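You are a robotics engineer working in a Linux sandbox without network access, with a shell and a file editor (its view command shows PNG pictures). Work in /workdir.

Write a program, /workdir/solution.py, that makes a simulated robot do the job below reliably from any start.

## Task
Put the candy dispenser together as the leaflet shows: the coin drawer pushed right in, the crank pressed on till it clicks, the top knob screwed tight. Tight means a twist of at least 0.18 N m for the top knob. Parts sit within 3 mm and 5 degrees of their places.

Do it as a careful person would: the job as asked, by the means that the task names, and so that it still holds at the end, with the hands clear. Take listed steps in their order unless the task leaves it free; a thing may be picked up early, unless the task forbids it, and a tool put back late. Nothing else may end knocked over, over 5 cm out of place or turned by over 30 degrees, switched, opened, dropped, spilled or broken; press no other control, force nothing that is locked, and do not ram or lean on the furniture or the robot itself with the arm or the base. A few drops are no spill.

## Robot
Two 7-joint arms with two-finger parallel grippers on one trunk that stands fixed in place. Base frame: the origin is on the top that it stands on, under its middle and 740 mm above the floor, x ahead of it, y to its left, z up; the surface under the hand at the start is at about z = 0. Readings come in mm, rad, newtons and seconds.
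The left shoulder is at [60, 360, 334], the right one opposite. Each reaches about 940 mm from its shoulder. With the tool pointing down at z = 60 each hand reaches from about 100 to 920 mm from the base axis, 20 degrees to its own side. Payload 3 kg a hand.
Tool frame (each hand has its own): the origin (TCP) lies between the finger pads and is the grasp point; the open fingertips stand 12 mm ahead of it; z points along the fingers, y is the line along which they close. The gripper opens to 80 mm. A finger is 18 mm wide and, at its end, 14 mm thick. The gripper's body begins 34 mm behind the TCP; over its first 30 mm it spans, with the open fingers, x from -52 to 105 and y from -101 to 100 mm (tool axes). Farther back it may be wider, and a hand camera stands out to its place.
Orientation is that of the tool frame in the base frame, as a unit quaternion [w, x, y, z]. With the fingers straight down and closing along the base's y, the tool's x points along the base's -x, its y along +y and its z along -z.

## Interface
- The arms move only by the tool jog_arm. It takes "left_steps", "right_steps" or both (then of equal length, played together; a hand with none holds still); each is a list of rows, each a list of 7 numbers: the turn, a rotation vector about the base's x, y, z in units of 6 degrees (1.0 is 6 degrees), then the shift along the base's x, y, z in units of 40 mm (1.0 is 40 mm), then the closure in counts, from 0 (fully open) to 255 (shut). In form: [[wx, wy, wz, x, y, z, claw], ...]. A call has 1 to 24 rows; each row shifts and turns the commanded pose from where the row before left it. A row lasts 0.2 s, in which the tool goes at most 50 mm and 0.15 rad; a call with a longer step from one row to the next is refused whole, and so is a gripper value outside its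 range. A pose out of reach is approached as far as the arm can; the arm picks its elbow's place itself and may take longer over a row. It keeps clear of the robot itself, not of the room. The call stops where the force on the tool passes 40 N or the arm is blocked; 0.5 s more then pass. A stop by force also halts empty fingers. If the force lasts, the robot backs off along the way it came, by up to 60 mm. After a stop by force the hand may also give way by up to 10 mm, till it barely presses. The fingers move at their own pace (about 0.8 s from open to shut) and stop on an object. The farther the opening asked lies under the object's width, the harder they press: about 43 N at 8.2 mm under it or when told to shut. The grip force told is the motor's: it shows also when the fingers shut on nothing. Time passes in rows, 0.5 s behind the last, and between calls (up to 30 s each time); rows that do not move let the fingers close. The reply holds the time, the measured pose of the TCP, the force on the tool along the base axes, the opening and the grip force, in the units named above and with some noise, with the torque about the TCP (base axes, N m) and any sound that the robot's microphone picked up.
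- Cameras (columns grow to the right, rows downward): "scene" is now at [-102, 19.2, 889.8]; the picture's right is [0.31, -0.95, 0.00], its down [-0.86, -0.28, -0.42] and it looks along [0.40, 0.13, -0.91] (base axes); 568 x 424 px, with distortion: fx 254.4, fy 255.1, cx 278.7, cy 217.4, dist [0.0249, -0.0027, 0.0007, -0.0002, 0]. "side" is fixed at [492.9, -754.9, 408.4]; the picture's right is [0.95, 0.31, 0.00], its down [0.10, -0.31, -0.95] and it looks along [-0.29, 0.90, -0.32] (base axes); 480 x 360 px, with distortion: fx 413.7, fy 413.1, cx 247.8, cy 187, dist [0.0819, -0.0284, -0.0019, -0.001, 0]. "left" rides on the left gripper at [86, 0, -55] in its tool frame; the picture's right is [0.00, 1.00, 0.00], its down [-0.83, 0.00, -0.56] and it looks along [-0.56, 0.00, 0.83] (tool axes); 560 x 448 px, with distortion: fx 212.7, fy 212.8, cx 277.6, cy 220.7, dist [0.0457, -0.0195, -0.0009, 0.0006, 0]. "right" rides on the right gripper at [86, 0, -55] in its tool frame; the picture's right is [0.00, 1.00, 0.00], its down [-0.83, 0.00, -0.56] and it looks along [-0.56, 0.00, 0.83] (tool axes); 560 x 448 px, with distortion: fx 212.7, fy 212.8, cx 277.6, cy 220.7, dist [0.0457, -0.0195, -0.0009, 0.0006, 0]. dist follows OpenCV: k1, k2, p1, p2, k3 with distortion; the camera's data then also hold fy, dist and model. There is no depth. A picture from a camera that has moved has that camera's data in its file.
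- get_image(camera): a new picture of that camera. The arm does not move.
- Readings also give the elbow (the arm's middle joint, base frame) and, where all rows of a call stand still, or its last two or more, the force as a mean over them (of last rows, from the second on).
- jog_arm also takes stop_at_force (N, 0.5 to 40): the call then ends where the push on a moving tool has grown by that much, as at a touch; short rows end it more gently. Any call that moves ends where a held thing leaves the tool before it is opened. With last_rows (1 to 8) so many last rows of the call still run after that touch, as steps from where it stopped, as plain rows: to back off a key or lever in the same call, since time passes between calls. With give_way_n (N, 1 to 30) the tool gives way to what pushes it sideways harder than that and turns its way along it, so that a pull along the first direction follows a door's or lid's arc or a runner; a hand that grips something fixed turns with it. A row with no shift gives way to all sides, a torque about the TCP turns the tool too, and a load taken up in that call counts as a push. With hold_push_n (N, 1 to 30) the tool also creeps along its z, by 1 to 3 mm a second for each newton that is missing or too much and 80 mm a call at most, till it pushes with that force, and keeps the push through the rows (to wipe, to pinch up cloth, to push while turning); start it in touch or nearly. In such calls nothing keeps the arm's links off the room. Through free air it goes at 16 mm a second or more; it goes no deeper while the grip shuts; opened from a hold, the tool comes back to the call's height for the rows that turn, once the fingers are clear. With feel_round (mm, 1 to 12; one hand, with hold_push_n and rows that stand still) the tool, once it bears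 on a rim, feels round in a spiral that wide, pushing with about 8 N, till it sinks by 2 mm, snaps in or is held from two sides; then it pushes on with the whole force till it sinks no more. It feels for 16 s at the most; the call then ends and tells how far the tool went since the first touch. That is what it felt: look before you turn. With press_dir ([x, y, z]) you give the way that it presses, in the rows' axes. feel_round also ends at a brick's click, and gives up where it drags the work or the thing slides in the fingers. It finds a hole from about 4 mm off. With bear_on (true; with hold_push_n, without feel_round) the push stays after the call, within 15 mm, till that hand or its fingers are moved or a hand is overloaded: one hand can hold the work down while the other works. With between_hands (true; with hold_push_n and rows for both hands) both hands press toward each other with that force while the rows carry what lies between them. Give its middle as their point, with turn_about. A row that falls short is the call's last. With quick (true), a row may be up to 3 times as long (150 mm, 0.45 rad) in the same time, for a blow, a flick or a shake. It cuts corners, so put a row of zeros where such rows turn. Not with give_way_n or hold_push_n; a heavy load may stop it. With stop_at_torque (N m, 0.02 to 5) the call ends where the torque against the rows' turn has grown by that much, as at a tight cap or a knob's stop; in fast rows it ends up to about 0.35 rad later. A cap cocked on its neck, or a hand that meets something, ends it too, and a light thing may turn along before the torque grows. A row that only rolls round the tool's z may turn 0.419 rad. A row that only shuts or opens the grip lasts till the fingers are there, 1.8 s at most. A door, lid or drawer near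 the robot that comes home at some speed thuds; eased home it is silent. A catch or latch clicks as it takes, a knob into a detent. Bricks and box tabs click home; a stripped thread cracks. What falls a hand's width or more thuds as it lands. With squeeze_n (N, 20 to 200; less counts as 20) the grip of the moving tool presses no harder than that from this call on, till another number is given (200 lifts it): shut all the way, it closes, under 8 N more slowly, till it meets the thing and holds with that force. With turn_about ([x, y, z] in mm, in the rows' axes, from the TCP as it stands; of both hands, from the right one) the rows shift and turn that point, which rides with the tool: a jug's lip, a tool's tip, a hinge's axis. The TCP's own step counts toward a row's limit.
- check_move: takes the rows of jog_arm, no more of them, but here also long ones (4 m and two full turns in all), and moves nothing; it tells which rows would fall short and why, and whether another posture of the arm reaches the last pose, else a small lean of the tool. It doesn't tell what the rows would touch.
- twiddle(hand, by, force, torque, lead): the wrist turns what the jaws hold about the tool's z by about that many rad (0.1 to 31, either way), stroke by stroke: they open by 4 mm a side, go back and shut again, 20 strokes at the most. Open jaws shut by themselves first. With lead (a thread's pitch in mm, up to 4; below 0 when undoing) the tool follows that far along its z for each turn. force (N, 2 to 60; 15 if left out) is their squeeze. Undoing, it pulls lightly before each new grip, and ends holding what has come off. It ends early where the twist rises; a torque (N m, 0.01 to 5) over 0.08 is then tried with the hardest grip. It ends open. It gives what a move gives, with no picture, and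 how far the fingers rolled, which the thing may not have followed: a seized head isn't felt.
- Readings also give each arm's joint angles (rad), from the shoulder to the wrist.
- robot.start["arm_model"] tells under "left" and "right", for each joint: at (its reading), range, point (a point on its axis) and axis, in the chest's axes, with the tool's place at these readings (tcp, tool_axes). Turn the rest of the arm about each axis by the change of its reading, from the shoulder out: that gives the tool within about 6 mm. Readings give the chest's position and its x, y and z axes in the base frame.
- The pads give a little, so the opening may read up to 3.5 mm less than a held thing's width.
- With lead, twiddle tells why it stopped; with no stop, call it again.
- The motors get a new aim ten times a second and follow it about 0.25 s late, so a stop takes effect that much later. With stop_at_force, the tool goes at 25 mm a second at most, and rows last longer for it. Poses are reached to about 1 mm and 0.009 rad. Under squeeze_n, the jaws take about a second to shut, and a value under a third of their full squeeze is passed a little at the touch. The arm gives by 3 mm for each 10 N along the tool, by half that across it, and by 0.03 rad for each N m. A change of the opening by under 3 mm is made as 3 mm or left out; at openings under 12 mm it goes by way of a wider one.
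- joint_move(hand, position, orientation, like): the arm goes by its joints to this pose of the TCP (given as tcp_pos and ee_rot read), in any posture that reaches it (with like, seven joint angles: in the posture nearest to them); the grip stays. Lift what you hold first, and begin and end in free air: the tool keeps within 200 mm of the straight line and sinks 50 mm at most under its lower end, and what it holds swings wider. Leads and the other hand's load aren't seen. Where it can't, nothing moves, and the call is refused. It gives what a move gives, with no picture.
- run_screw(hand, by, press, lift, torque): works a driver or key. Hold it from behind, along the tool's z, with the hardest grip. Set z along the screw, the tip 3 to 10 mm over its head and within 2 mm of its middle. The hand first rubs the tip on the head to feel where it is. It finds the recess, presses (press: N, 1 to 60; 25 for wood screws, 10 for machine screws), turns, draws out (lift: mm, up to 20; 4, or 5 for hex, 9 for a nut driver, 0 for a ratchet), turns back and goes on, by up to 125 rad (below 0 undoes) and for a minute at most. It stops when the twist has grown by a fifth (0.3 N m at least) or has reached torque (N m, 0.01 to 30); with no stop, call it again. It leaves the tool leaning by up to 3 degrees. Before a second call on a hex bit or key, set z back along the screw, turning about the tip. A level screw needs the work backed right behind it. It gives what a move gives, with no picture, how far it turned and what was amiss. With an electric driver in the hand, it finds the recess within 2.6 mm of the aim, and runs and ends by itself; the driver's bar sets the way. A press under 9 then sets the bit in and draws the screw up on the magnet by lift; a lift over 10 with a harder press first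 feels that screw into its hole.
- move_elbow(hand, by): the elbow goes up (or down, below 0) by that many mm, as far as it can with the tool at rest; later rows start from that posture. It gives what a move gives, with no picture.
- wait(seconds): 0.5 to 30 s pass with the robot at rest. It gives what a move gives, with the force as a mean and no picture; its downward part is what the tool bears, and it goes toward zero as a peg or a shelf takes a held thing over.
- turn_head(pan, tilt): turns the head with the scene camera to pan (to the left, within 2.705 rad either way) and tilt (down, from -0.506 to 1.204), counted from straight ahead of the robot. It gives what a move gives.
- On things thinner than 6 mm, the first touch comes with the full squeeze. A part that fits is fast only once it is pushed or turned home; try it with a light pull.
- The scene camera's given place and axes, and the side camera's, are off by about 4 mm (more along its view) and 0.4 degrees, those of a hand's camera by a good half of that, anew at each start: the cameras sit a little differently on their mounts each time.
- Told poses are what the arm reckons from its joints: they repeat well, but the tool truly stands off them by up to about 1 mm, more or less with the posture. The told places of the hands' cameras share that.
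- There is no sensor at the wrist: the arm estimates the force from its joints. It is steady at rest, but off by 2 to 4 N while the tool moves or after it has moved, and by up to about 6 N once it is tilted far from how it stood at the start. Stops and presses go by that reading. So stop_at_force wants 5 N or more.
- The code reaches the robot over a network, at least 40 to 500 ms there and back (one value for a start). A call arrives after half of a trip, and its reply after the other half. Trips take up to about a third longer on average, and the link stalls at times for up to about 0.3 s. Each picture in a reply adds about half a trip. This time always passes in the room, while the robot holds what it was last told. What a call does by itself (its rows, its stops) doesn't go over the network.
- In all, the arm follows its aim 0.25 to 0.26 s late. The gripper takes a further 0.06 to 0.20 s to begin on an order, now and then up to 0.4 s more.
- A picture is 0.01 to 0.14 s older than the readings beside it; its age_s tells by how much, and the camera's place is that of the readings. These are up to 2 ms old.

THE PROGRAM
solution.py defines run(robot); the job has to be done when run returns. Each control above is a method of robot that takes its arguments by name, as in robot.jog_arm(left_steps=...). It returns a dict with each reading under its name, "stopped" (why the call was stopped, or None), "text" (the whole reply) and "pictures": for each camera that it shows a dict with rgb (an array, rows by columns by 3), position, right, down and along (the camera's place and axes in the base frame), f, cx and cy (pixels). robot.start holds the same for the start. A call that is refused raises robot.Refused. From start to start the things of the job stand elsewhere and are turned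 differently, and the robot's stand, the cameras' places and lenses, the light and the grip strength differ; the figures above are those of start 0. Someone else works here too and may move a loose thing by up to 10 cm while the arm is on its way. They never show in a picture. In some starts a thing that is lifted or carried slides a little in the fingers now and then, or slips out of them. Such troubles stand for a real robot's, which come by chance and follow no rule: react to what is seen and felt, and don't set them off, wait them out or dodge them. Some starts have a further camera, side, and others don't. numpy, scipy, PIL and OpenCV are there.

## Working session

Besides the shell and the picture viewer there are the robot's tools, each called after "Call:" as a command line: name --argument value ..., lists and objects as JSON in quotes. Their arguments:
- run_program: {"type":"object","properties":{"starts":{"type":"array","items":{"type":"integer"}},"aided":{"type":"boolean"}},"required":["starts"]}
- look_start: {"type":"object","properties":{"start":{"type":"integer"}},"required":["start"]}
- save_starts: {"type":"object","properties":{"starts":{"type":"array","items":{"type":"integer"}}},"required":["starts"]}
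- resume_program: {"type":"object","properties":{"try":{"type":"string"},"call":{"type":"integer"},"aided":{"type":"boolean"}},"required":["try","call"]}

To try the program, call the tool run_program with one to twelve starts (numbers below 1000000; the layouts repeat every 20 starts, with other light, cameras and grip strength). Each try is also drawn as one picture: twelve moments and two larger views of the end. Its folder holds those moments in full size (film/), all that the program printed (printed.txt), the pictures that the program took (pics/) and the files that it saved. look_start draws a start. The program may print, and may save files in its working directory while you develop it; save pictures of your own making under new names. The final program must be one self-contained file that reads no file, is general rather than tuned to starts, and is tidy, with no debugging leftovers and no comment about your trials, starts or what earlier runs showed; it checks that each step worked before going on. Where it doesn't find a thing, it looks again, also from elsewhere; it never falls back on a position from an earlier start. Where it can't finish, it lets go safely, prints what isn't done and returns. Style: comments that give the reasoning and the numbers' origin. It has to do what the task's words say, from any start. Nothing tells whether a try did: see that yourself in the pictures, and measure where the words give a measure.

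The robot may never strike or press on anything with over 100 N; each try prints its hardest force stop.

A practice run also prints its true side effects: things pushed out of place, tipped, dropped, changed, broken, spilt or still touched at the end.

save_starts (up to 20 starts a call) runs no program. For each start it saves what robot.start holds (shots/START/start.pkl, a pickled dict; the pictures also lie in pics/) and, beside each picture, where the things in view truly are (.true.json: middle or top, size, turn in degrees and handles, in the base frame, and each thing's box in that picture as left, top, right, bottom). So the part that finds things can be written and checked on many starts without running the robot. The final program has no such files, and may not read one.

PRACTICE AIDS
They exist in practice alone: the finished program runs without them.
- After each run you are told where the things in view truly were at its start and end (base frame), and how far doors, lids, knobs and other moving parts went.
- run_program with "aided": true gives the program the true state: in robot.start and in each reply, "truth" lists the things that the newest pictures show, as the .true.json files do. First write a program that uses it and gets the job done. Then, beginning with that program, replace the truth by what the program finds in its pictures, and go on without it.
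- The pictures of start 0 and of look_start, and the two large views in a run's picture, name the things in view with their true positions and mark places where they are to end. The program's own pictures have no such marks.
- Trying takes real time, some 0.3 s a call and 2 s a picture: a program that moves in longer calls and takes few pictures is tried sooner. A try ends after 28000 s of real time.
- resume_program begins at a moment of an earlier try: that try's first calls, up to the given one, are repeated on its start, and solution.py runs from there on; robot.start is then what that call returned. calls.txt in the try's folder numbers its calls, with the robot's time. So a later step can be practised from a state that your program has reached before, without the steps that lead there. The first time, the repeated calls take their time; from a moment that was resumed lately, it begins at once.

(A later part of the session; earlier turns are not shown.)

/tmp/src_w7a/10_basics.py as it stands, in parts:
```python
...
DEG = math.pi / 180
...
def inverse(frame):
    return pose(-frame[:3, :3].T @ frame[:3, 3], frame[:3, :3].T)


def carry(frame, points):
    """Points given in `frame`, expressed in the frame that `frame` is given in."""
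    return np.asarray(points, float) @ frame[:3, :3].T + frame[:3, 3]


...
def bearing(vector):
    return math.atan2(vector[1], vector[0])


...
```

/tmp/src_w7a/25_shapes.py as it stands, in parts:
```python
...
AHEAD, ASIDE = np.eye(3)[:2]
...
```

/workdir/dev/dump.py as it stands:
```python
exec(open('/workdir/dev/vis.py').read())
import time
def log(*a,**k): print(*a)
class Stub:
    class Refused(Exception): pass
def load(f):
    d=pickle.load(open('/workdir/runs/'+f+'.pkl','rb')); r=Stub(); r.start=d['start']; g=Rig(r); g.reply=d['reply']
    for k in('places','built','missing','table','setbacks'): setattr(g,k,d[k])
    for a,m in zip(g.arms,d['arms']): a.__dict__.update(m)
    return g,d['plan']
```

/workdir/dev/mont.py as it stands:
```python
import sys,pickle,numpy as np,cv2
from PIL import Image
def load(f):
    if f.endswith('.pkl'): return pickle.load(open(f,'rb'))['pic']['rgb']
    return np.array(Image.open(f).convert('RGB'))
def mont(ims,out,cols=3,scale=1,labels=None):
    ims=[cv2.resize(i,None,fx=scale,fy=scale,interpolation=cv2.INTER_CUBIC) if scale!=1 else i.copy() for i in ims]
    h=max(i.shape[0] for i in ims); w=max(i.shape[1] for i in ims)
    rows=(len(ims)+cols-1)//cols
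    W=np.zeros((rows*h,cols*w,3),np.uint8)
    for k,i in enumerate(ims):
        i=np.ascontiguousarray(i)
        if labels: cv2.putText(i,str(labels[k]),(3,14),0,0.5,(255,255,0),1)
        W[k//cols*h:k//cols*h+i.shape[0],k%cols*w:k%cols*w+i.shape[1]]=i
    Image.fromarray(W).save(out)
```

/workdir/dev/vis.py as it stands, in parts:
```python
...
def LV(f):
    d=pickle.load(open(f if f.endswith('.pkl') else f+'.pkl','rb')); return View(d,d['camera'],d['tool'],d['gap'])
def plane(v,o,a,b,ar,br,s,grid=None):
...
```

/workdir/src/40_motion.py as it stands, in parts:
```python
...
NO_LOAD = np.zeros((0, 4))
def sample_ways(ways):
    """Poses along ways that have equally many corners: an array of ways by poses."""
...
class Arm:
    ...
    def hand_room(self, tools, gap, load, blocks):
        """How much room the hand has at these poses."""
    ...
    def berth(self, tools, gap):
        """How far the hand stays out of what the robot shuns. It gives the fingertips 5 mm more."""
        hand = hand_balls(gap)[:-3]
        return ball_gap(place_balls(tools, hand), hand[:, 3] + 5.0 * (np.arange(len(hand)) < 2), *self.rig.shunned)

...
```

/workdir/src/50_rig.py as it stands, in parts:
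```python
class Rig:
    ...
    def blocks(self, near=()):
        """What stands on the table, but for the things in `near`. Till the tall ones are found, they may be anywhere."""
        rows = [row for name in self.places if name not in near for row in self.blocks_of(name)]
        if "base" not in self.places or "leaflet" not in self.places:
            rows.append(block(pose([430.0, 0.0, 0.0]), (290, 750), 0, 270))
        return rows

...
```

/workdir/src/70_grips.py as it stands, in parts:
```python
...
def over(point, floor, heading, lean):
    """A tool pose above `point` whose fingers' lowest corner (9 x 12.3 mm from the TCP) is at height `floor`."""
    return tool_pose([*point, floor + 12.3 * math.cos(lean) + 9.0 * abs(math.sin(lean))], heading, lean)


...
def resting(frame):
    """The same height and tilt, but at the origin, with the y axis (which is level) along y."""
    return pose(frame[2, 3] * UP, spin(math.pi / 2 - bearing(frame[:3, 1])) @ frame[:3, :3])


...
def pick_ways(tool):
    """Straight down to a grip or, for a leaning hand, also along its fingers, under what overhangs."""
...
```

View /tmp/m.png

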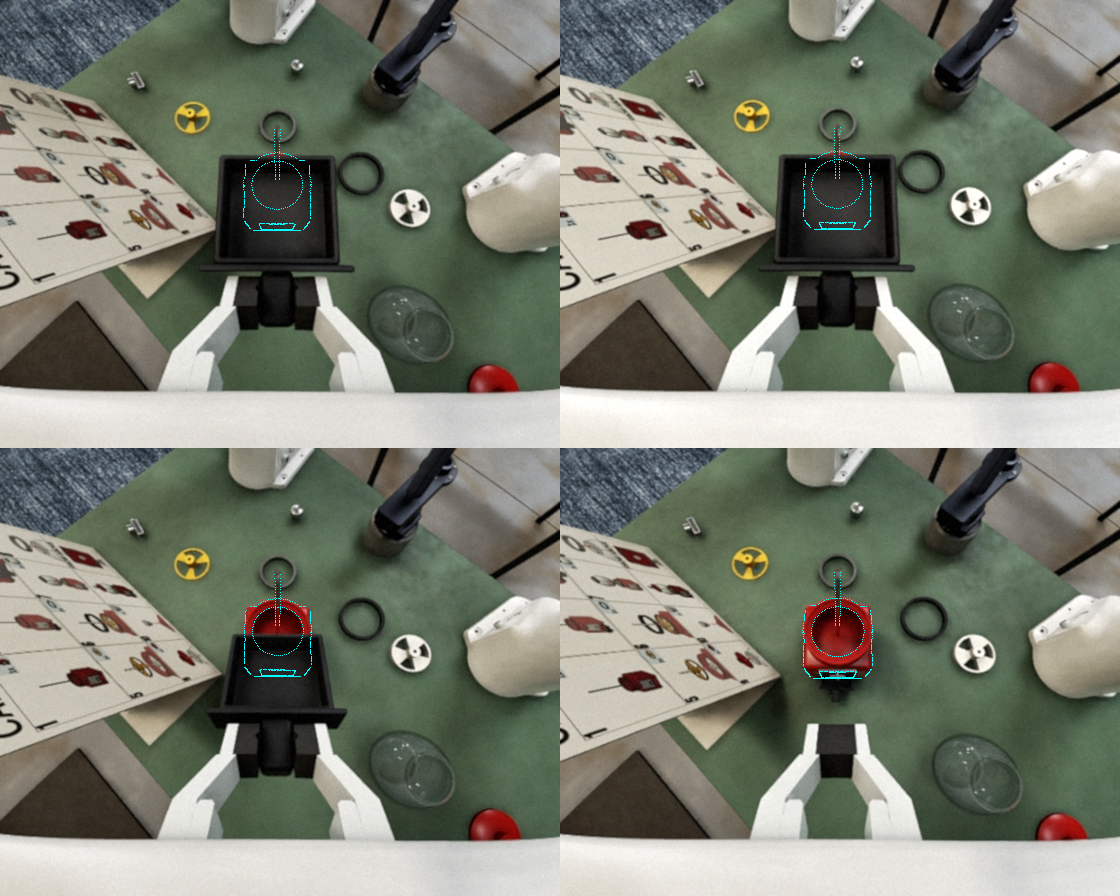

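```bash
cd /workdir && for f in runs/0{28,29,30,31,33,34}_*/printed.txt; do echo $f; grep -B2 " deep " $f | cut -c1-150; done; grep -n "^2[89][0-9]\|^30[0-9]" runs/034_start118/full.txt | cut -c1-230
```

```text
runs/028_start103/printed.txt
 136/ 54 v13 base 0.76 188 | true-est [-0.5 -0.3 -0.7] yaw 0
 149/ 55 v14 base 0.75 189 | true-est [-0.6 -0.   0.1] yaw -0
 149/ 55 v14 deep 32.26 0.32 | true-est [-0.6 -0.6 -1. ] yaw 0
--
 167/ 56 v17 base 0.74 188 | true-est [-0.7 -0.2 -0.1] yaw 0
 188/ 56 v18 base 0.66 229 | true-est [-0.4  0.1  0.7] yaw 0
 188/ 56 v18 deep 0.00 0.43 | true-est [-0.5 -1.8 -1.3] yaw -0
runs/028_start116/printed.txt
 138/ 44 v12 base 0.45 188 | true-est [-0.2 -0.5 -0.4] yaw -0
 155/ 44 v13 base 0.46 230 | true-est [-0.2 -1.3  0.3] yaw 1
 155/ 44 v13 deep 0.00 0.80 | true-est [ 0.6  0.2 -0.1] yaw -0
runs/029_start103/printed.txt
runs/030_start103/printed.txt
runs/031_start103/printed.txt
 277/111 v21 base 0.79 192 | true-est [-0.4  0.1 -0.4] yaw -0
 296/111 v22 base 0.68 229 | true-est [-0.5  0.2 -0.4] yaw -0
 296/111 v22 deep 0.00 0.12 | true-est [-0.3 -0.9 -0.1] yaw -0
runs/031_start104/printed.txt
 176/ 60 v13 base 0.68 195 | true-est [ 0.1 -0.4 -0.3] yaw -1
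 191/ 60 v14 base 0.68 189 | true-est [ 0.2 -0.5  0.1] yaw -1
 191/ 60 v14 deep 31.42 0.04 | true-est [1.3 0.1 0. ] yaw -0
--
 209/ 61 v17 base 0.68 190 | true-est [ 0.1 -0.2  0.1] yaw -1
 231/ 61 v18 base 0.56 235 | true-est [-0.1 -0.8 -0.5] yaw -0
 231/ 61 v18 deep 0.00 0.65 | true-est [ 0.4 -0.3  0.6] yaw -0
runs/031_start117/printed.txt
 224/ 70 v17 base 0.85 186 | true-est [-0.8  0.6 -0.4] yaw -0
 244/ 70 v18 base 0.63 230 | true-est [-0.7  0.7  0.3] yaw 0
 244/ 70 v18 deep 0.00 0.14 | true-est [-0.7 -1.4  0.4] yaw 0
runs/031_start118/printed.txt
 174/ 52 v14 base 0.74 192 | true-est [-0.4  0.7 -0.6] yaw 0
 195/ 52 v15 base 0.64 231 | true-est [ 0.   0.2 -2.1] yaw 0
 195/ 52 v15 deep 0.00 0.66 | true-est [-1.3  1.7  0.6] yaw 0
runs/031_start119/printed.txt
 216/ 84 v16 base 0.55 195 | true-est [-0.4 -0.2 -0.4] yaw 0
 233/ 84 v17 base 0.52 234 | true-est [-0.6 -0.4  0.6] yaw 0
 233/ 84 v17 deep 0.00 0.31 | true-est [ 0.3 -0.3 -0.1] yaw 0
runs/031_start120/printed.txt
 182/ 48 v15 base 0.60 192 | true-est [-0.1 -0.1 -0.6] yaw 0
 202/ 48 v16 base 0.56 230 | true-est [ 0.1 -0.3  0.3] yaw 0
 202/ 48 v16 deep 0.00 0.35 | true-est [ 0.1 -0.2  0.8] yaw -1
runs/033_start118/printed.txt
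runs/034_start103/printed.txt
runs/034_start104/printed.txt
 179/ 52 v15 base 0.66 195 | true-est [ 0.8  0.3 -0.2] yaw 0
 204/ 52 v16 base 0.60 231 | true-est [-0.2  0.3 -0.3] yaw 0
 204/ 52 v16 deep 0.00 0.06 | true-est [0.5 0.7 0.1] yaw 0
runs/034_start117/printed.txt
 218/ 67 v17 base 0.80 183 | true-est [-0.3  0.3 -0.8] yaw -0
 235/ 67 v18 base 0.62 229 | true-est [-0.2  0.2  0.3] yaw -0
 235/ 67 v18 deep 0.00 0.15 | true-est [-1.2 -0.4  0. ] yaw 0
runs/034_start118/printed.txt
 283/ 56 v22 base 0.52 196 | true-est [-0.3  0.3 -0.4] yaw -0
 303/ 56 v23 base 0.64 202 | true-est [ 0.2 -0.5 -0.2] yaw -0
 303/ 56 v23 deep 32.08 0.61 | true-est [ 0.1 -0.3 -0.1] yaw 0
--
 433/ 65 v36 base 0.48 192 | true-est [-0.   0.  -0.1] yaw -0
 457/ 65 v37 base 0.57 235 | true-est [-0.3 -0.   0.5] yaw 0
 457/ 65 v37 deep 0.00 1.26 | true-est [0.6 0.1 0.6] yaw 0
runs/034_start119/printed.txt
 213/ 74 v16 base 0.50 196 | true-est [ 0.3  0.3 -0.2] yaw 0
 234/ 75 v17 base 0.51 235 | true-est [ 0.  -0.2 -2. ] yaw 0
 234/ 75 v17 deep 0.00 0.58 | true-est [0.9 0.2 0.2] yaw 0
runs/034_start120/printed.txt
 176/ 45 v15 base 0.60 188 | true-est [-0.1 -0.6 -0.5] yaw -0
 193/ 45 v16 base 0.57 232 | true-est [ 0.3 -0.4  0.5] yaw -0
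 193/ 45 v16 deep 0.00 0.43 | true-est [ 0.3 -0.1  0.6] yaw -0
108:280.4 v21 jog_arm left 12 rows d=[  1.2   0.8 -25.4] claw 255 {'stop_at_force': 8.0} | pos [469.8, 108.1, 19.7] F [0.4, 1.0, 4.0] M [0.33, 0.0, 0.41] gap 15.3 | stopped in row 12 (left hand): the force on the tool changed by a
109:281.7 v21 jog_arm left 2 rows d=[-0.3  0.  -2. ] claw 255 {'stop_at_force': 8.0} | pos [469.9, 108.2, 19.7] F [0.4, 1.3, 4.4] M [0.34, -0.01, 0.42] gap 15.3 | stopped in row 2 (left hand): the force on the tool changed by as m
110:282.9 v21 jog_arm left 1 rows d=[0. 0. 0.] claw 149  | pos [469.9, 108.1, 19.6] F [0.4, 1.0, 3.8] M [0.32, -0.01, 0.42] gap 33.3 | 
111:284.5 v22 jog_arm left 1 rows d=[0.2 0.6 2.3] claw 149  | pos [469.9, 108.3, 21.7] F [-1.2, 1.2, 1.8] M [0.21, -0.03, 0.41] gap 33.3 | 
112:286.4 v22 jog_arm left 6 rows d=[ 0.2  0.4 -4.8] claw 149  | pos [470.4, 109.5, 17.0] F [0.7, 1.8, 2.7] M [0.21, 0.1, 0.41] gap 33.3 | 
113:287.8 v22 jog_arm left 3 rows d=[-0.3 -0.8 -0.1] claw 149  | pos [469.6, 108.3, 17.1] F [-0.6, 0.5, 3.7] M [0.36, -0.02, 0.37] gap 33.3 | 
114:289.2 v22 jog_arm left 3 rows d=[ 0.5  0.4 -0.2] claw 149  | pos [469.8, 108.3, 17.0] F [-0.5, 0.7, 2.7] M [0.31, 0.0, 0.36] gap 33.3 | 
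115:290.5 v22 jog_arm left 3 rows d=[ 0.3  0.4 -0.1] claw 149  | pos [470.7, 109.6, 16.8] F [0.6, 0.6, 3.4] M [0.29, -0.01, 0.29] gap 33.3 | 
116:291.9 v22 jog_arm left 1 rows d=[0. 0. 0.] claw 255  | pos [470.7, 109.6, 16.8] F [0.6, 0.5, 3.5] M [0.29, -0.01, 0.29] gap 16.0 | 
117:293.2 v22 jog_arm left 3 rows d=[ 0.   0.  10.6] claw 255  | pos [470.4, 109.4, 27.2] F [-0.9, 0.1, 1.2] M [0.28, 0.01, 0.22] gap 16.0 | 
118:294.5 v22 jog_arm left 3 rows d=[-4.5 -3.6  0.2] claw 255  | pos [466.4, 105.4, 27.8] F [-0.6, 0.3, 0.8] M [0.26, 0.12, 0.15] gap 16.0 | 
119:295.9 v22 jog_arm left 3 rows d=[-0.5  0.4 -0.4] claw 255  | pos [465.4, 106.0, 27.2] F [-1.6, 0.4, 0.7] M [0.23, -0.03, 0.28] gap 16.0 | 
120:297.2 v22 jog_arm left 3 rows d=[ 0.5 -0.2  0.2] claw 255  | pos [466.2, 105.7, 26.7] F [-0.2, 1.2, 0.3] M [0.17, 0.07, 0.29] gap 16.0 | 
121:298.6 v22 jog_arm left 3 rows d=[-0.3  0.1  0.7] claw 255  | pos [466.1, 105.8, 27.5] F [-0.5, 0.4, 1.9] M [0.27, -0.07, 0.26] gap 16.0 | 
122:301.0 v22 jog_arm left 24 rows d=[-21.9 -21.2  -0.1] claw 255 {'stop_at_force': 6.0} | pos [461.6, 102.1, 27.9] F [0.4, 0.8, 0.9] M [0.27, 0.12, 0.32] gap 16.0 | stopped in row 8 (left hand): the force on the tool changed by a
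123:302.6 v22 jog_arm left 24 rows d=[-22.  -21.9  -0.5] claw 255 {'stop_at_force': 6.0} | pos [461.4, 102.0, 27.8] F [-0.8, -0.1, 1.4] M [0.28, 0.04, 0.38] gap 16.0 | stopped in row 4 (left hand): the force on the tool changed by
124:306.4 v23 jog_arm left 13 rows d=[  6.6   6.9 313.2] claw 255  | pos [468.4, 109.0, 341.4] F [-1.1, 1.4, 2.2] M [0.25, -0.11, 0.39] gap 16.0 | 
125:307.9 v23 joint_move left   | pos [470.2, 110.1, 341.1] F [0.4, 0.9, 2.0] M [0.22, 0.04, 0.31] gap 16.0 | 
126:309.5 v23 jog_arm left 3 rows d=[-0.2 -0.7 -0.3] claw 255  | pos [470.1, 109.3, 341.1] F [-0.1, 0.2, 2.2] M [0.28, 0.03, 0.3] gap 16.0 | 
```

```bash
cd /workdir && cat > /tmp/a.py <<'E'
exec(open('/workdir/dev/vis.py').read())
ims=[]
for n in (22,23,39,46):
    d=pickle.load(open('runs/034_start118/v%03d.pkl'%n,'rb')); v=LV('runs/034_start118/v%03d'%n)
    ims.append((255*(v.rgb/255.)**0.6).astype(np.uint8)); print(n,carry(inverse(d['places']['base']),v.eye))
cv2.imwrite('/tmp/m.png',np.vstack([np.hstack(ims[:2]),np.hstack(ims[2:])])[...,::-1])
E
python3 /tmp/a.py
```

```text
22 [121.54   0.41 118.96]
23 [111.3    1.07 127.27]
39 [118.35   1.03 125.86]
46 [100.11   0.29 183.97]
```

View /tmp/m.png

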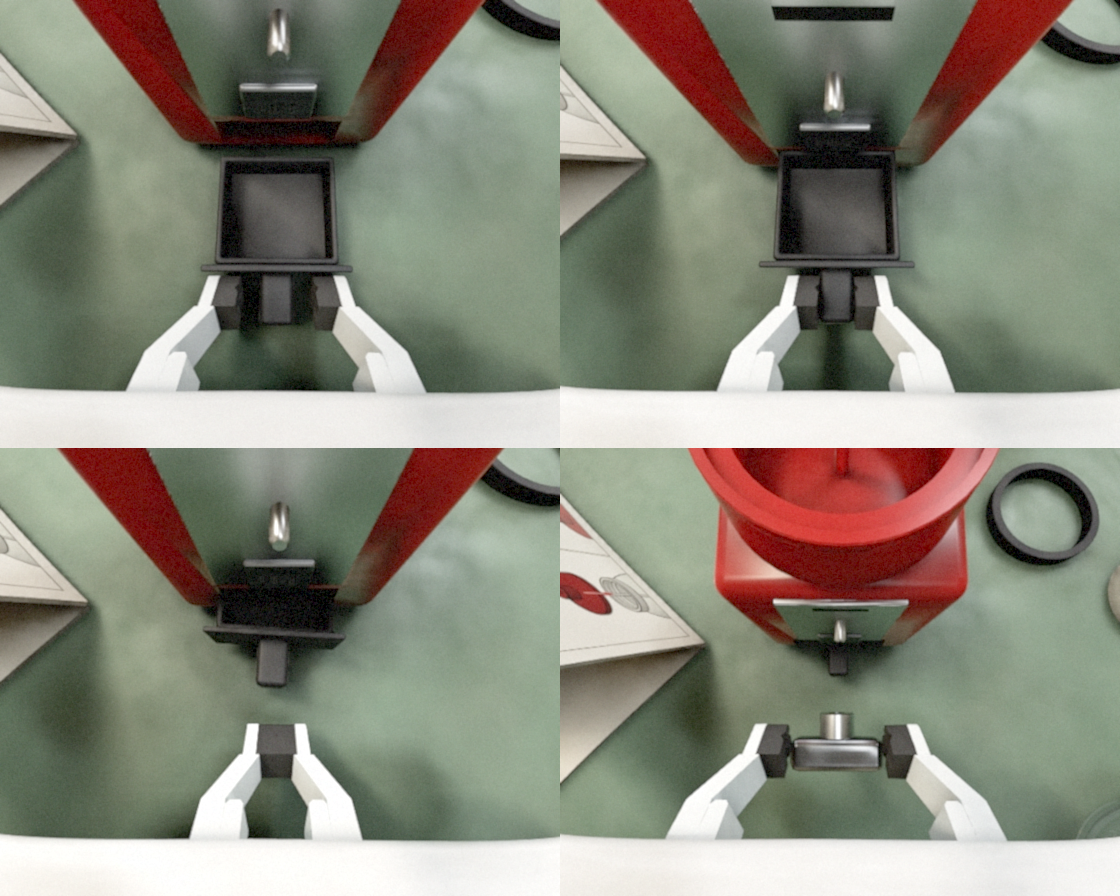

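```bash
cd /workdir && cat > /tmp/a.py <<'E'
exec(open('/workdir/dev/vis.py').read())
ims=[]
for n in (22,23,39):
    d=pickle.load(open('runs/034_start118/v%03d.pkl'%n,'rb')); v=LV('runs/034_start118/v%03d'%n); B=d['places']['base']
    ims.append(plane(v,carry(B,[0,0,72]),B[:3,0],B[:3,1],(50,85),(-15,15),0.1,5))
cv2.imwrite('/tmp/m.png',np.hstack(ims)[...,::-1])
E
python3 /tmp/a.py
```

```text
(no output)
```

View /tmp/m.png

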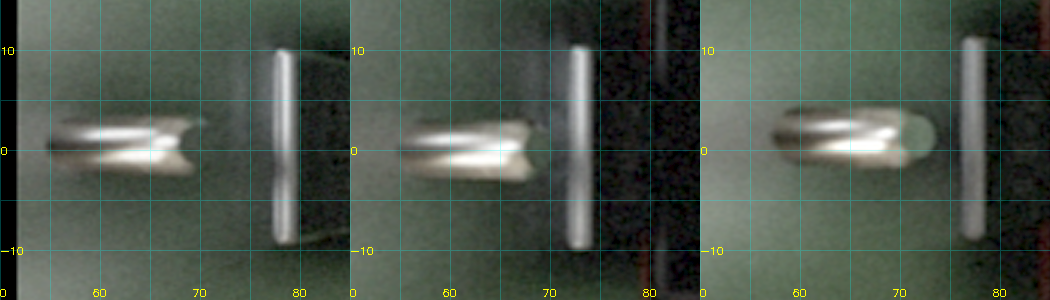

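```bash
cd /workdir && for f in runs/0{28,31,34}_*/printed.txt; do echo $f; grep "in hand\|slipped\|slid\|left the tool\|doorstep\|thud" $f | sed 's/array//g; s/  */ /g' | cut -c1-175; done | head -120
```

```text
runs/028_start103/printed.txt
 136/ 54 v13 doorstep 0.51 [0.7 1. 0. ] | true-est [-0.4 -1.2 -0. ] yaw -0
 167/ 56 v17 doorstep 0.46 [0.3 0.2 0. ] | true-est [-0.6 -0.5 -0. ] yaw 0
runs/028_start116/printed.txt
 138/ 44 v12 doorstep 0.39 [-8. 0.7 -0. ] | true-est [ 1.2 -0.9 0. ] yaw -0
 201/ 53 v18 > stopped in row 9 (left hand): the held thing left the tool; the commanded pose is now the measured one
 201/ 53 v18 SETBACK it slipped out of the fingers
 318/ 74 v26 in hand crank 45.30 (0.5, 52, ([-0.3, 0. , -0.1]), ([-0.1, 0.1, 0.1])) (0.53, 56, ([ 2.5, 0.3, -2.4]), ([-0.5, 6.4, 0.4])) | true-est [ 1.2 1. -1.1] yaw -0
 370/ 78 v30 in hand wheel 19.60 (0.7, 128, ([-0.2, 0. , -1.5]), ([-0.1, -0.3, -0. ])) (0.79, 127, ([-0.2, 0.3, -1.6]), ([-2.4, -0.1, 2.8])) | true-est [ 1. -1.1 -0.1] yaw -5
 418/ 82 v35 in hand guard 20.20 (0.83, 170, ([-1. , 0. , -0.2]), ([ 0.1, 1.8, -0.1])) (0.83, 170, ([-1. , 0.2, -0.3]), ([0.4, 2. , 0.1])) | true-est [-1.3 -1. 0.6] yaw 1
 479/ 89 v40 in hand gasket 6.50 (0.6, 122, ([ 2.8, -0.1, 1. ]), ([ 0. , -1.1, -0.4])) (0.72, 122, ([ 3.2, -0.3, 1.5]), ([-0.3, -2. , -0.4])) | true-est [ 2.9 -0.1 2. ]
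 484/ 90 v41 in hand gasket 6.50 (0.55, 122, ([ 0.2, -0.1, 0.1]), ([-0. , -0.7, -0.1])) (0.54, 121, ([-0.2, -0.2, 0.8]), ([-0.7, -0.6, -0.4])) | true-est [0.3 1. 0.8]
 515/ 92 v46 in hand globe 66.50 (0.28, 358, ([-0.4, -0.1, 0. ]), ([-0.1, -0.1, -0. ])) (0.29, 358, ([-0.5, -0.4, 0. ]), ([-0.3, -0. , -0. ])) | true-est [ 0.1 0.7 -0. ]
 520/ 93 v47 in hand globe 66.50 (0.35, 357, ([-0. , -0. , 0.1]), ([-0.1, -0.1, -0. ])) (0.36, 358, ([ 0. , -0.1, 0.1]), ([-0.2, -0.2, -0. ])) | true-est [-0. 0.1 0.3]
 532/ 94 v49 in hand globe 66.10 (0.33, 356, ([0.1, 0. , 2.4]), ([0.1, 0.3, 0. ])) (0.33, 356, ([ 1.6, -0.2, 2.4]), ([ 0., -1., 0.])) | true-est [ 0.7 -0.1 -2.5]
 537/ 94 v50 in hand globe 66.10 (0.33, 356, ([-0.1, 0. , 0.1]), ([-0. , 0.1, 0. ])) (0.33, 356, ([-0.1, 0. , 0.1]), ([-0. , 0.1, 0. ])) | true-est [-0.2 -0.1 0.5]
 577/ 97 v55 in hand ring 6.50 (0.67, 107, ([ 0.9, -0.1, 0.1]), ([-0.1, -0.1, -0.1])) (0.69, 107, ([ 1.1, -0.4, -0.3]), ([ 0. , 0. , -0.1])) | true-est [0.1 0.2 0. ]
 580/ 98 v56 in hand ring 6.30 (0.61, 107, ([ 0., -0., 0.]), ([-0., -0., -0.])) (0.61, 107, ([ 0.2, -0.3, -0.4]), ([ 0.1, 0.1, -0. ])) | true-est [ 0.8 -0.4 -0.3]
 617/100 v61 in hand dome 26.60 (0.79, 98, ([-0.9, 0.1, 0.2]), ([ 0.3, -0.1, 0. ])) (0.8, 98, ([-0.9, 0.2, 0.2]), ([0.5, 0. , 0. ])) | true-est [-0.2 -0.6 0.4]
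 658/104 v66 in hand knob 26.60 (0.63, 66, ([-0.1, 0.1, -0.8]), ([ 0.1, -0.1, 0. ])) (0.58, 66, ([-1.5, 0.1, 0.6]), ([ 0.8, -3.9, 0. ])) | true-est [ 0.5 -0.5 -0.4]
runs/031_start103/printed.txt
 277/111 v21 doorstep 0.62 [-0.4 0.3 0. ] | true-est [-0.3 -0.4 -0. ] yaw 1
runs/031_start104/printed.txt
 176/ 60 v13 doorstep 0.34 [-0.3 0.7 0. ] | true-est [ 1.2 -1.1 -0. ] yaw 0
 209/ 61 v17 doorstep 0.35 [-0.6 1.6 0. ] | true-est [ 1.5 -0.3 -0. ] yaw -0
 364/ 74 v28 in hand crank 45.40 (0.69, 53, ([-0.4, -0. , 0.6]), ([ 0. , 0.4, -0. ])) (0.67, 56, ([-4.4, 0.4, 5.2]), ([ -0.1, -20.3, -0.1])) | true-est [ 0.3 -0.4 -1. ] yaw -0
 428/ 78 v32 in hand wheel 20.20 (0.85, 131, ([ 0.5, 0.1, -0.1]), ([-0.1, -0.9, -0.1])) (0.86, 132, ([ 0.6, 0.1, -0.2]), ([-0.3, -0.9, 0.1])) | true-est [0.5 0.1 0.2] yaw 0
 485/ 81 v37 in hand guard 21.20 (0.78, 157, ([-0.8, -0.1, 0.6]), ([ 0. , 0.7, -0.1])) (0.81, 157, ([-0.9, -0.3, 0.5]), ([-0.3, 0.9, -0.4])) | true-est [ 0.1 0.4 -0.2] yaw 1
 546/ 84 v42 in hand gasket 6.80 (0.78, 123, ([1.5, 0.2, 0.5]), ([-0.2, -1.5, -0.4])) (0.84, 124, ([1.6, 0.1, 1.5]), ([-0.9, -2.2, -0.3])) | true-est [-1.5 -0.2 1.7]
 552/ 85 v43 in hand gasket 6.80 (0.72, 126, ([0.2, 0.1, 0.3]), ([-0. , -0.7, -0. ])) (0.75, 124, ([0.3, 0.3, 0.1]), ([ 0.4, -0.9, -0. ])) | true-est [0.5 0. 0.2]
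 596/ 87 v48 in hand globe 66.60 (0.37, 359, ([-0.1, 0. , -0.1]), ([ 0.2, -0.1, -0. ])) (0.37, 360, ([-1.3, 0.3, -0.2]), ([ 0.4, 0.9, -0. ])) | true-est [0.4 0.3 0.2]
 602/ 87 v49 in hand globe 66.60 (0.31, 359, ([0., 0., 0.]), ([ 0., 0., -0.])) (0.32, 359, ([-0.1, 0.1, 0.1]), ([ 0.1, 0.1, -0. ])) | true-est [ 0. -0.1 0. ]
 695/101 v56 in hand ring 5.60 (0.56, 106, ([ 0.4, -0.1, 0.3]), ([-0.3, -0.7, -0. ])) (0.58, 106, ([ 0.3, -0. , 0.7]), ([-0.5, -0.7, -0. ])) | true-est [0.1 1.2 0. ]
 700/101 v57 in hand ring 5.60 (0.64, 106, ([ 0. , -0.1, 0.3]), ([-0.1, 0.4, -0. ])) (0.67, 106, ([ 0.3, -0.7, -0.5]), ([ 0.2, 0.7, -0.4])) | true-est [0.1 0.2 0.3]
 740/105 v62 in hand dome 26.60 (0.74, 98, ([-0.6, 0.1, 0.4]), ([ 0. , -0.1, 0. ])) (0.74, 98, ([-0.7, 0.1, 0.5]), ([ 0.1, 0.4, -0. ])) | true-est [-0.3 -0.4 -0.6]
runs/031_start117/printed.txt
 224/ 70 v17 doorstep 0.66 [0.3 0.8 0. ] | true-est [-1.2 -0.4 -0. ] yaw 0
runs/031_start118/printed.txt
 174/ 52 v14 doorstep 0.44 [ 0.3 -0.1 0. ] | true-est [-0.9 0.6 -0. ] yaw -0
 344/ 67 v25 in hand crank 45.40 (0.52, 56, ([-0.3, 0.1, 0.2]), ([-0.2, 0.2, 0.1])) (0.6, 56, ([ 2.9, 0.3, -2.4]), ([-0.9, 7.2, 0.5])) | true-est [-0.8 0.2 -0.9] yaw -0
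runs/031_start119/printed.txt
 216/ 84 v16 doorstep 0.38 [-0.1 -0.2 0. ] | true-est [ 0.1 0.6 -0. ] yaw 0
 366/104 v27 in hand crank 45.40 (0.56, 56, ([-1.2, -0. , -0.1]), ([ 0.1, 0.6, -0.1])) (0.59, 56, ([-2. , 0.2, 0.5]), ([ 0.6, -0.5, -0.3])) | true-est [ 1.1 0.7 -0.4] yaw 1
runs/031_start120/printed.txt
 182/ 48 v15 doorstep 0.39 [-0.1 -0.9 0. ] | true-est [-0.7 -0.3 -0. ] yaw 0
 657/120 v42 in hand crank 45.20 (0.42, 52, ([-1.1, -0. , 0.7]), ([ 0.2, -0.6, -0.1])) (0.62, 56, ([-1. , -0.8, 0.3]), ([ 0.8, -7.7, -0.6])) | true-est [-0.4 -0.8 -1.9] yaw -0
 657/120 v42 SETBACK it slid in the fingers
runs/034_start103/printed.txt
 68/ 51 v6 > stopped in row 8 (right hand): the held thing left the tool; the commanded pose is now the measured one
 68/ 51 v6 SETBACK it slipped out of the fingers [d01]
runs/034_start104/printed.txt
 179/ 52 v15 doorstep 0.33 [0.2 1. 0. ] | true-est [ 1.2 -0.9 -0. ] yaw 0
 324/ 70 v27 in hand crank 45.40 (0.5, 57, ([-0.9, 0.1, -0. ]), ([-0.2, 0.5, 0.1])) (0.63, 56, ([ 1.7, 0.1, -2.1]), ([-0.5, 6.9, 0.2])) | true-est [ 1.8 0. -1.1] yaw -0
 391/ 74 v31 in hand wheel 19.80 (0.7, 138, ([ 0.9, -0. , 1.1]), ([ 0. , -0.8, 0. ])) (0.78, 140, ([0.8, 0.3, 1.2]), ([-2.7, -0.6, 3.2])) | true-est [-0. -0.6 -0.3] yaw -5
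 448/ 77 v36 in hand guard 21.20 (0.79, 155, ([-0.9, -0.1, 0.5]), ([-0. , 0.8, -0. ])) (0.81, 154, ([-1. , -0.3, 0.4]), ([-0.5, 1.2, -0.3])) | true-est [0.6 0.7 0.1] yaw 0
 505/ 80 v41 in hand gasket 6.60 (0.74, 125, ([1.7, 0.2, 1.2]), ([-0. , -0.4, -0.4])) (0.83, 126, ([2.1, 0.3, 1.4]), ([-0.1, -1.1, -0.1])) | true-est [-2.1 0.4 0.8]
 511/ 80 v42 in hand gasket 6.60 (0.72, 127, ([0.1, 0.1, 0.3]), ([-0. , -0.6, -0. ])) (0.74, 126, ([0.9, 0.3, 0. ]), ([ 0.2, -0.8, 0.6])) | true-est [ 0.4 -0.1 0.8]
 546/ 83 v45 > heard: thud
 546/ 83 v45 > stopped (left hand): the held thing left the tool; the commanded pose is now the measured one
 546/ 83 v45 SETBACK it slipped out of the fingers [d03]
 551/ 83 v45 > heard: thud, thud
runs/034_start117/printed.txt
 218/ 67 v17 doorstep 0.53 [1. 0.7 0. ] | true-est [-1. -0.8 -0. ] yaw 0
runs/034_start118/printed.txt
 283/ 56 v22 doorstep 0.43 [ 0.5 -0.2 0. ] | true-est [ 0.6 0.3 -0. ] yaw 0
 433/ 64 v36 doorstep 0.39 [ 0.5 -1.4 0. ] | true-est [ 0.5 0.2 -0. ] yaw -0
 592/ 80 v47 in hand crank 45.10 (0.63, 52, ([-0.9, 0. , -0.3]), ([-0. , 0.2, 0. ])) (0.74, 56, ([-3.9, -0.8, 3.5]), ([-0.1, -7.4, 0.9])) | true-est [ 0.1 0.5 -0.2] yaw -0
 661/ 83 v51 in hand wheel 20.90 (0.76, 130, ([ 0.4, -0. , -0.7]), ([ 0. , -1. , -0.1])) (0.76, 129, ([ 0.5, -0.1, -0.6]), ([-0.1, -1.4, -0.2])) | true-est [ 0.9 -0.7 -0.3] ya
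 719/ 87 v56 in hand guard 20.20 (0.72, 145, ([-1. , -0.1, -0.2]), ([ 0.2, 1. , -0.1])) (0.8, 143, ([-1.1, 0. , -0.3]), ([ 1. , 1.3, -0.5])) | true-est [ 0.8 -1.1 -0.3] yaw 1
 774/ 91 v61 in hand gasket 6.20 (0.89, 122, ([ 2.2, -0.2, 0.4]), ([ 0. , -0.1, -0.3])) (0.93, 122, ([ 1.8, -0.5, 1.3]), ([-0.7, -0.4, -0.6])) | true-est [ 0.6 -1.6 1.8]
 780/ 92 v62 in hand gasket 6.20 (0.79, 121, ([-0.1, -0.1, 0. ]), ([-0. , -0.1, -0.1])) (0.8, 121, ([-0.8, -0.2, 0.3]), ([-0.2, 0. , -0.7])) | true-est [0.7 0.4 0.4]
 829/ 94 v67 in hand globe 67.10 (0.44, 362, ([ 1.1, -0.1, -0.3]), ([-0.2, -0.6, -0. ])) (0.44, 359, ([-0.6, -0.3, -0.2]), ([-0.3, 0.5, 0. ])) | true-est [-0.2 0.1 0.5]
 834/ 95 v68 in hand globe 67.10 (0.44, 361, ([-0.3, -0. , 0.2]), ([-0.1, 0.2, -0. ])) (0.46, 360, ([-1.7, -0.2, 0.2]), ([-0.3, 1.1, -0. ])) | true-est [-0.1 1. 0. ]
 877/ 97 v73 in hand ring 6.00 (0.4, 107, ([-0. , -0.1, 0.4]), ([-0.2, -0.1, 0. ])) (0.42, 106, ([ 0.1, -0.4, 0.3]), ([-0.4, 0.1, -0. ])) | true-est [-1. -1.1 0.2]
 882/ 98 v74 in hand ring 6.00 (0.41, 107, ([-0. , -0.1, 0.1]), ([-0.1, -0. , 0. ])) (0.46, 106, ([ 0.3, -0.5, -0.4]), ([ 0. , 0.3, -0. ])) | true-est [-0.4 -0.7 0.3]
 919/100 v79 in hand dome 28.60 (0.92, 102, ([-1.4, 0. , 0.5]), ([0.1, 0.2, 0. ])) (0.93, 102, ([-1.5, 0. , 0.5]), ([ 0.2, 0.4, -0. ])) | true-est [-0.8 -1.1 0. ]
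runs/034_start119/printed.txt
 213/ 74 v16 doorstep 0.36 [-0.3 -0.3 0. ] | true-est [ 0.4 0.2 -0. ] yaw -0
runs/034_start120/printed.txt
 176/ 45 v15 doorstep 0.47 [ 0.8 -0.1 0. ] | true-est [-0.9 -0.2 -0. ] yaw -0
 476/ 87 v33 in hand crank 45.20 (0.48, 52, ([-1. , 0. , 1.1]), ([ 0.1, -0.6, -0.1])) (0.63, 56, ([-0.1, 0.9, 0.1]), ([-0.2, -9.4, 0.4])) | true-est [-0.1 0.1 -1.3] yaw -0
 541/ 90 v37 in hand wheel 20.90 (0.86, 131, ([ 0.5, 0. , -0.8]), ([ 0.2, -0.5, -0.1])) (0.85, 131, ([ 0.6, 0.1, -0.8]), ([ 0.4, -0.7, -0.1])) | true-est [-0.6 -1. -0.2] yaw 0
 601/ 94 v42 in hand guard 20.10 (0.73, 145, ([-0.8, 0. , -0.4]), ([ 0.3, 1.2, -0.2])) (0.8, 146, ([-1. , -0. , -0.5]), ([ 1.3, 1.8, -1.3])) | true-est [-0.2 -0.6 -0.5] yaw 2
 653/ 97 v47 in hand gasket 5.30 (0.93, 124, ([1.5, 0.2, 1.7]), ([-0.3, 0.1, 0. ])) (0.93, 123, ([1.2, 0.4, 1.9]), ([-0.1, 0.2, 0.3])) | true-est [-0.2 -2.2 0.2]
 659/ 97 v48 in hand gasket 5.30 (0.88, 123, ([ 0.1, 0.1, -0.1]), ([-0., 0., -0.])) (0.9, 123, ([-0.3, 0.1, -0.1]), ([-0.1, 0.1, 0.3])) | true-est [-0. 0.3 0.2]
 706/100 v53 in hand globe 66.90 (0.42, 361, ([ 0.6, 0. , -0.1]), ([-0.1, -0.8, -0. ])) (0.42, 361, ([ 0.6, 0. , -0.1]), ([-0.1, -0.8, -0. ])) | true-est [-0.1 0.8 0.4]
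 711/100 v54 in hand globe 66.90 (0.41, 362, ([-0.1, 0. , -0. ]), ([0. , 0.1, 0. ])) (0.42, 361, ([-0.2, 0. , 0. ]), ([ 0. , 0.2, -0. ])) | true-est [0.6 0.5 0.3]
 757/103 v59 in hand ring 6.50 (0.79, 107, ([ 0.8, -0. , 0.3]), ([-0.2, -0.7, -0.1])) (0.79, 107, ([ 0.6, -0. , 0.5]), ([-0.3, -0.7, -0.4])) | true-est [ 0.1 -0.1 0.2]
 762/103 v60 in hand ring 6.50 (0.7, 107, ([ 0.1, -0. , 0. ]), ([-0.1, 0. , -0. ])) (0.69, 107, ([-0.2, -0. , 0.1]), ([-0.1, 0. , -0.4])) | true-est [ 1. -0.6 0.2]
 807/107 v65 in hand dome 26.60 (0.76, 98, ([-1.1, -0.1, 0.4]), ([ 0., -0., 0.])) (0.76, 98, ([-1.2, -0.1, 0.4]), ([-0. , 0.1, 0. ])) | true-est [ 0.3 -1.3 -0.3]
 902/118 v72 in hand knob 26.60 (0.61, 66, ([ 0.1, -0.1, -0.6]), ([ 0. , -0.6, 0. ])) (0.63, 65, ([ 0.1, -0.3, -0.6]), ([-0.6, -0.8, -0. ])) | true-est [-0. -0.6 0.1]
```

```bash
cd /workdir && grep -v "find \|station" runs/028_start116/printed.txt | cut -c1-200 | sed -n 14,40p; grep -v "station" runs/034_start103/printed.txt | cut -c1-200 | sed -n 12,30p; grep -n "^5[34][0-9]" runs/034_start104/full.txt | cut -c1-230
```

```text
 138/ 44 v12 doorstep 0.39 [-8.   0.7 -0. ] | true-est [ 1.2 -0.9  0. ] yaw -0
 138/ 44 v12 base 0.45 188 | true-est [-0.2 -0.5 -0.4] yaw -0
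 155/ 44 v13 base 0.46 230 | true-est [-0.2 -1.3  0.3] yaw 1
 155/ 44 v13 deep 0.00 0.80 | true-est [ 0.6  0.2 -0.1] yaw -0
 160/ 44 v13 STEP pushing the drawer home
 162/ 45 v14 base 0.60 553 | true-est [ 1.6  1.8 -0.1] yaw 1
 166/ 45 v15 base 0.43 212 | true-est [-0.  -0.5 -0.1] yaw -0
 174/ 45 v16 base 0.45 285 | true-est [ 0.  -0.7  0.5] yaw 0
 174/ 45 v16 out 0.13 [5.9 2.8 1.8] | true-est [ 0.2 -0.9  0. ] yaw 0
 178/ 45 v16 STEP putting on the crank
 188/ 52 v16 take crank left lean 30 cost 1.89
 193/ 53 v18 lying crank 0.68 61 | true-est [-0.2  1.2 -0. ] yaw 2
 201/ 53 v18    > stopped in row 9 (left hand): the held thing left the tool; the commanded pose is now the measured one
 201/ 53 v18 SETBACK it slipped out of the fingers
 236/ 67 v19 take crank left lean 30 cost 2.54
 241/ 68 v21 lying crank 0.77 60 | true-est [ 0.9  1.4 -0. ] yaw 0
 274/ 71 v21 take crank left lean 52 cost 0.78
 279/ 71 v23 lying crank 0.60 62 | true-est [ 0.7  1.  -0. ] yaw -4
 300/ 72 v24 base 0.55 554 | true-est [1.6 2.5 0.2] yaw 1
 303/ 73 v25 base 0.38 345 | true-est [ 0.3  0.  -0.6] yaw 0
 308/ 73 v25 holder right lean -25 0.18
 318/ 74 v26 base 0.35 346 | true-est [ 0.3  0.1 -0.2] yaw -0
 318/ 74 v26 in hand crank 45.30 (0.5, 52, array([-0.3,  0. , -0.1]), array([-0.1,  0.1,  0.1])) (0.53, 56, array([ 2.5,  0.3, -2.4]), array([-0.5,  6.4,  0.4])) | true-est [ 1.2  1.  -1.1] yaw -0
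 327/ 74 v26 on pin 1.98 | true-est [ 0.5  0.6 -1.2] yaw -1
 330/ 74 v26    > heard: snap
 330/ 74 v26 push 14.00 True
 344/ 74 v26 STEP putting on the dispensing wheel
  22/ 20 v4 find crank 0.87 | true-est [-0.7  2.9 -0. ] yaw 4
  22/ 21 v4 front [np.float64(0.9948536577606588), np.float64(0.9932540899137674), None, np.float64(0.0)]
  22/ 21 v4 STEP placing the base
  22/ 21 v4 here inf
  54/ 51 v4 take globe right lean 30 cost 0.56
  56/ 51 v5 find globe 0.56 | true-est [ 5.  -2.   0.5]
  59/ 51 v6 lying globe 0.78 392 | true-est [ 0.9 -1.   0.5]
  68/ 51 v6    > stopped in row 8 (right hand): the held thing left the tool; the commanded pose is now the measured one
  68/ 51 v6 SETBACK it slipped out of the fingers [d01]
  84/ 52 v7 find globe 0.76 | true-est [ 5.  -2.   5.5]
  84/ 52 v7 here inf
 115/ 81 v7 take globe left lean 51 cost 0.61
 116/ 81 v8 find globe 0.78 | true-est [3.  5.  5.5]
 120/ 82 v9 lying globe 0.16 392 | true-est [2.4 1.9 5.5]
 120/ 82 v9 find globe 0.84 | true-est [6.  5.  5.5]
 127/ 82 v9 SETBACK a finger met something on the way down [d02]
 135/ 82 v10 find globe 0.74 | true-est [-4.   2.   4.5]
 135/ 82 v10 here inf
 164/110 v10 take globe left lean 42 cost 0.60
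205:532.1 v45 jog_arm left 5 rows d=[ -0.2   3.9 -39.3] claw 0  | pos [458.3, 6.4, 137.3] F [-0.4, 1.6, 1.2] M [-0.14, 0.02, -0.02] gap 80.0 | 
206:535.2 v45 jog_arm left 12 rows d=[  0.2  -0.1 -25.6] claw 0 {'stop_at_force': 8.0} | pos [458.4, 7.1, 112.4] F [0.3, 1.6, -1.7] M [-0.07, 0.07, 0.01] gap 80.0 | 
207:536.6 v45 jog_arm left 3 rows d=[ 0.1 -0.8 -0.7] claw 0  | pos [458.8, 6.2, 111.2] F [0.8, 1.5, -1.0] M [-0.12, 0.07, 0.04] gap 80.0 | 
208:538.5 v45 jog_arm left 1 rows d=[0. 0. 0.] claw 255  | pos [458.8, 6.2, 111.2] F [0.7, 1.8, -1.0] M [-0.15, 0.05, 0.03] gap 66.4 | 
209:542.3 v45 jog_arm left 15 rows d=[ -0.2  -3.3 334. ] claw 255  | pos [458.2, 3.1, 446.6] F [-0.4, 1.7, -1.0] M [-0.17, -0.09, 0.04] gap 66.4 | 
210:543.8 v45 joint_move right   | pos [289.9, -640.0, 470.0] F [-0.4, 0.4, 0.2] M [-0.11, -0.12, 0.19] gap 39.2 | 
211:545.5 v45 joint_move left   | pos [271.0, -166.8, 445.0] F [-5.5, -1.1, -1.3] M [0.1, -0.44, 0.04] gap 27.0 | stopped (left hand): the held thing left the tool; the commanded pose is now the measured one
212:547.0 v45 jog_arm left 1 rows d=[0. 0. 0.] claw 112  | pos [276.7, -164.1, 444.5] F [-0.6, 1.3, -1.2] M [-0.04, -0.12, 0.03] gap 45.4 | 
213:549.5 v45 joint_move left   | pos [502.0, 278.1, 507.2] F [-0.5, 0.8, -0.1] M [-0.06, 0.11, -0.04] gap 45.4 | 
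```

```bash
cd /workdir && cat > /tmp/a.py <<'E'
exec(open('/workdir/dev/dump.py').read())
for f in ('034_start117/d01','034_start119/d01'):
    g,_=load(f); F=g.places['crank']; print(f,F[:3,3],bearing(F[:3,0])/DEG,{k:v[:2,3].round() for k,v in g.places.items()})
    a=g.arms[0]; R=resting(F); middle,_,height=carry(R,21.3*AHEAD); to=inverse(R)
    holds=[((middle,0.0),max(height-9,1.2),0,70.,46.)]+[((middle,s*19.),max(height-9,1.2),90,40.,13.) for s in(-1,1)]
    for p,fl,h,o,w in holds:
      for side in(0,180):
        for sk in(-25,-12,0,12,25):
          row=[]
          for lean in range(-33,54,6):
            t=F@to@over(p,fl,(h+side+sk)*DEG,lean*DEG); best=-99
            for way in pick_ways(t):
                P=sample_ways([way]); r=a.hand_room(P,o,NO_LOAD,g.blocks(('crank',))).min(); b=a.berth(P,o).min()+2
                best=max(best,min(r,b))
            row.append(best)
          if max(row)>-3: print(p[1],h+side,sk,np.round(row).astype(int))
E
python3 /tmp/a.py
```

```text
034_start117/d01 [ 147.64 -263.04   11.7 ] -50.00000000000001 {'base': array([484.,  99.]), 'leaflet': array([ 585., -213.]), 'dome': array([318., 426.]), 'guard': array([ 306., -324.]), 'wheel': array([249., -78.]), 'gasket': array([261.,  66.]), 'ring': array([ 393., -123.]), 'globe': array([453., 267.]), 'knob': array([ 264., -192.]), 'crank': array([ 148., -263.])}
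19.0 90 -25 [ -3  -3   0   4  -2  -8 -13 -18 -25 -31 -37 -41 -47 -54 -59]
19.0 90 -12 [-28 -25 -14  -3  -2  -9 -15 -24 -37 -48 -56 -63 -67 -70 -73]
19.0 90 0 [-34 -25 -14  -3  -2  -8 -14 -26 -39 -51 -62 -73 -83 -89 -94]
19.0 90 12 [-29 -25 -14  -3  -3  -9 -15 -22 -35 -45 -53 -59 -62 -63 -67]
19.0 90 25 [ -4  -4   0   4  -2  -7 -12 -17 -23 -29 -36 -44 -51 -58 -64]
19.0 270 -25 [-64 -65 -64 -61 -60 -57 -51 -43 -36 -29 -21 -12  -2   8   5]
19.0 270 -12 [-81 -83 -79 -75 -73 -68 -59 -50 -41 -32 -23 -13  -2  -1  -8]
19.0 270 0 [-82 -84 -81 -76 -74 -68 -59 -50 -40 -31 -22 -12  -1  -5 -14]
19.0 270 12 [-78 -79 -76 -73 -71 -66 -58 -49 -40 -32 -23 -13  -2  -1  -8]
19.0 270 25 [-58 -59 -58 -56 -55 -52 -47 -40 -33 -27 -20 -11  -2   8  -3]
034_start119/d01 [  82.45 -197.78   11.7 ] -109.99999999999999 {'base': array([177., 135.]), 'leaflet': array([ 573., -108.]), 'dome': array([327., 441.]), 'guard': array([ 390., -144.]), 'wheel': array([183., 297.]), 'gasket': array([249., -48.]), 'ring': array([387., 117.]), 'knob': array([132., -90.]), 'crank': array([  82., -198.]), 'globe': array([ 380., -330.])}
0.0 0 -25 [-62 -55 -47 -39 -36 -35 -32 -28 -24 -20 -16 -10  -3   6   7]
0.0 0 -12 [-63 -60 -59 -57 -57 -54 -49 -43 -36 -30 -23 -14  -5   5  -9]
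0.0 0 0 [-78 -80 -77 -74 -73 -68 -60 -52 -43 -35 -26 -16  -6   5 -10]
0.0 0 12 [-86 -88 -85 -80 -78 -72 -63 -54 -44 -35 -26 -16  -5   7  -1]
0.0 0 25 [-85 -87 -83 -79 -77 -71 -63 -54 -44 -36 -27 -16  -6   3  -3]
0.0 180 -25 [  1   2   4  -1  -7 -15 -23 -31 -39 -47 -55 -62 -70 -76 -82]
0.0 180 -12 [-14 -13  -6   1  -5 -11 -16 -21 -33 -43 -53 -61 -68 -74 -79]
0.0 180 0 [-15 -14  -6   0  -6 -13 -18 -27 -39 -49 -61 -73 -81 -87 -92]
0.0 180 12 [ -6  -5   0   1  -6 -12 -18 -30 -43 -55 -66 -76 -87 -94 -94]
0.0 180 25 [  1  15   8   1  -6 -13 -19 -28 -39 -49 -60 -65 -68 -69 -69]
```

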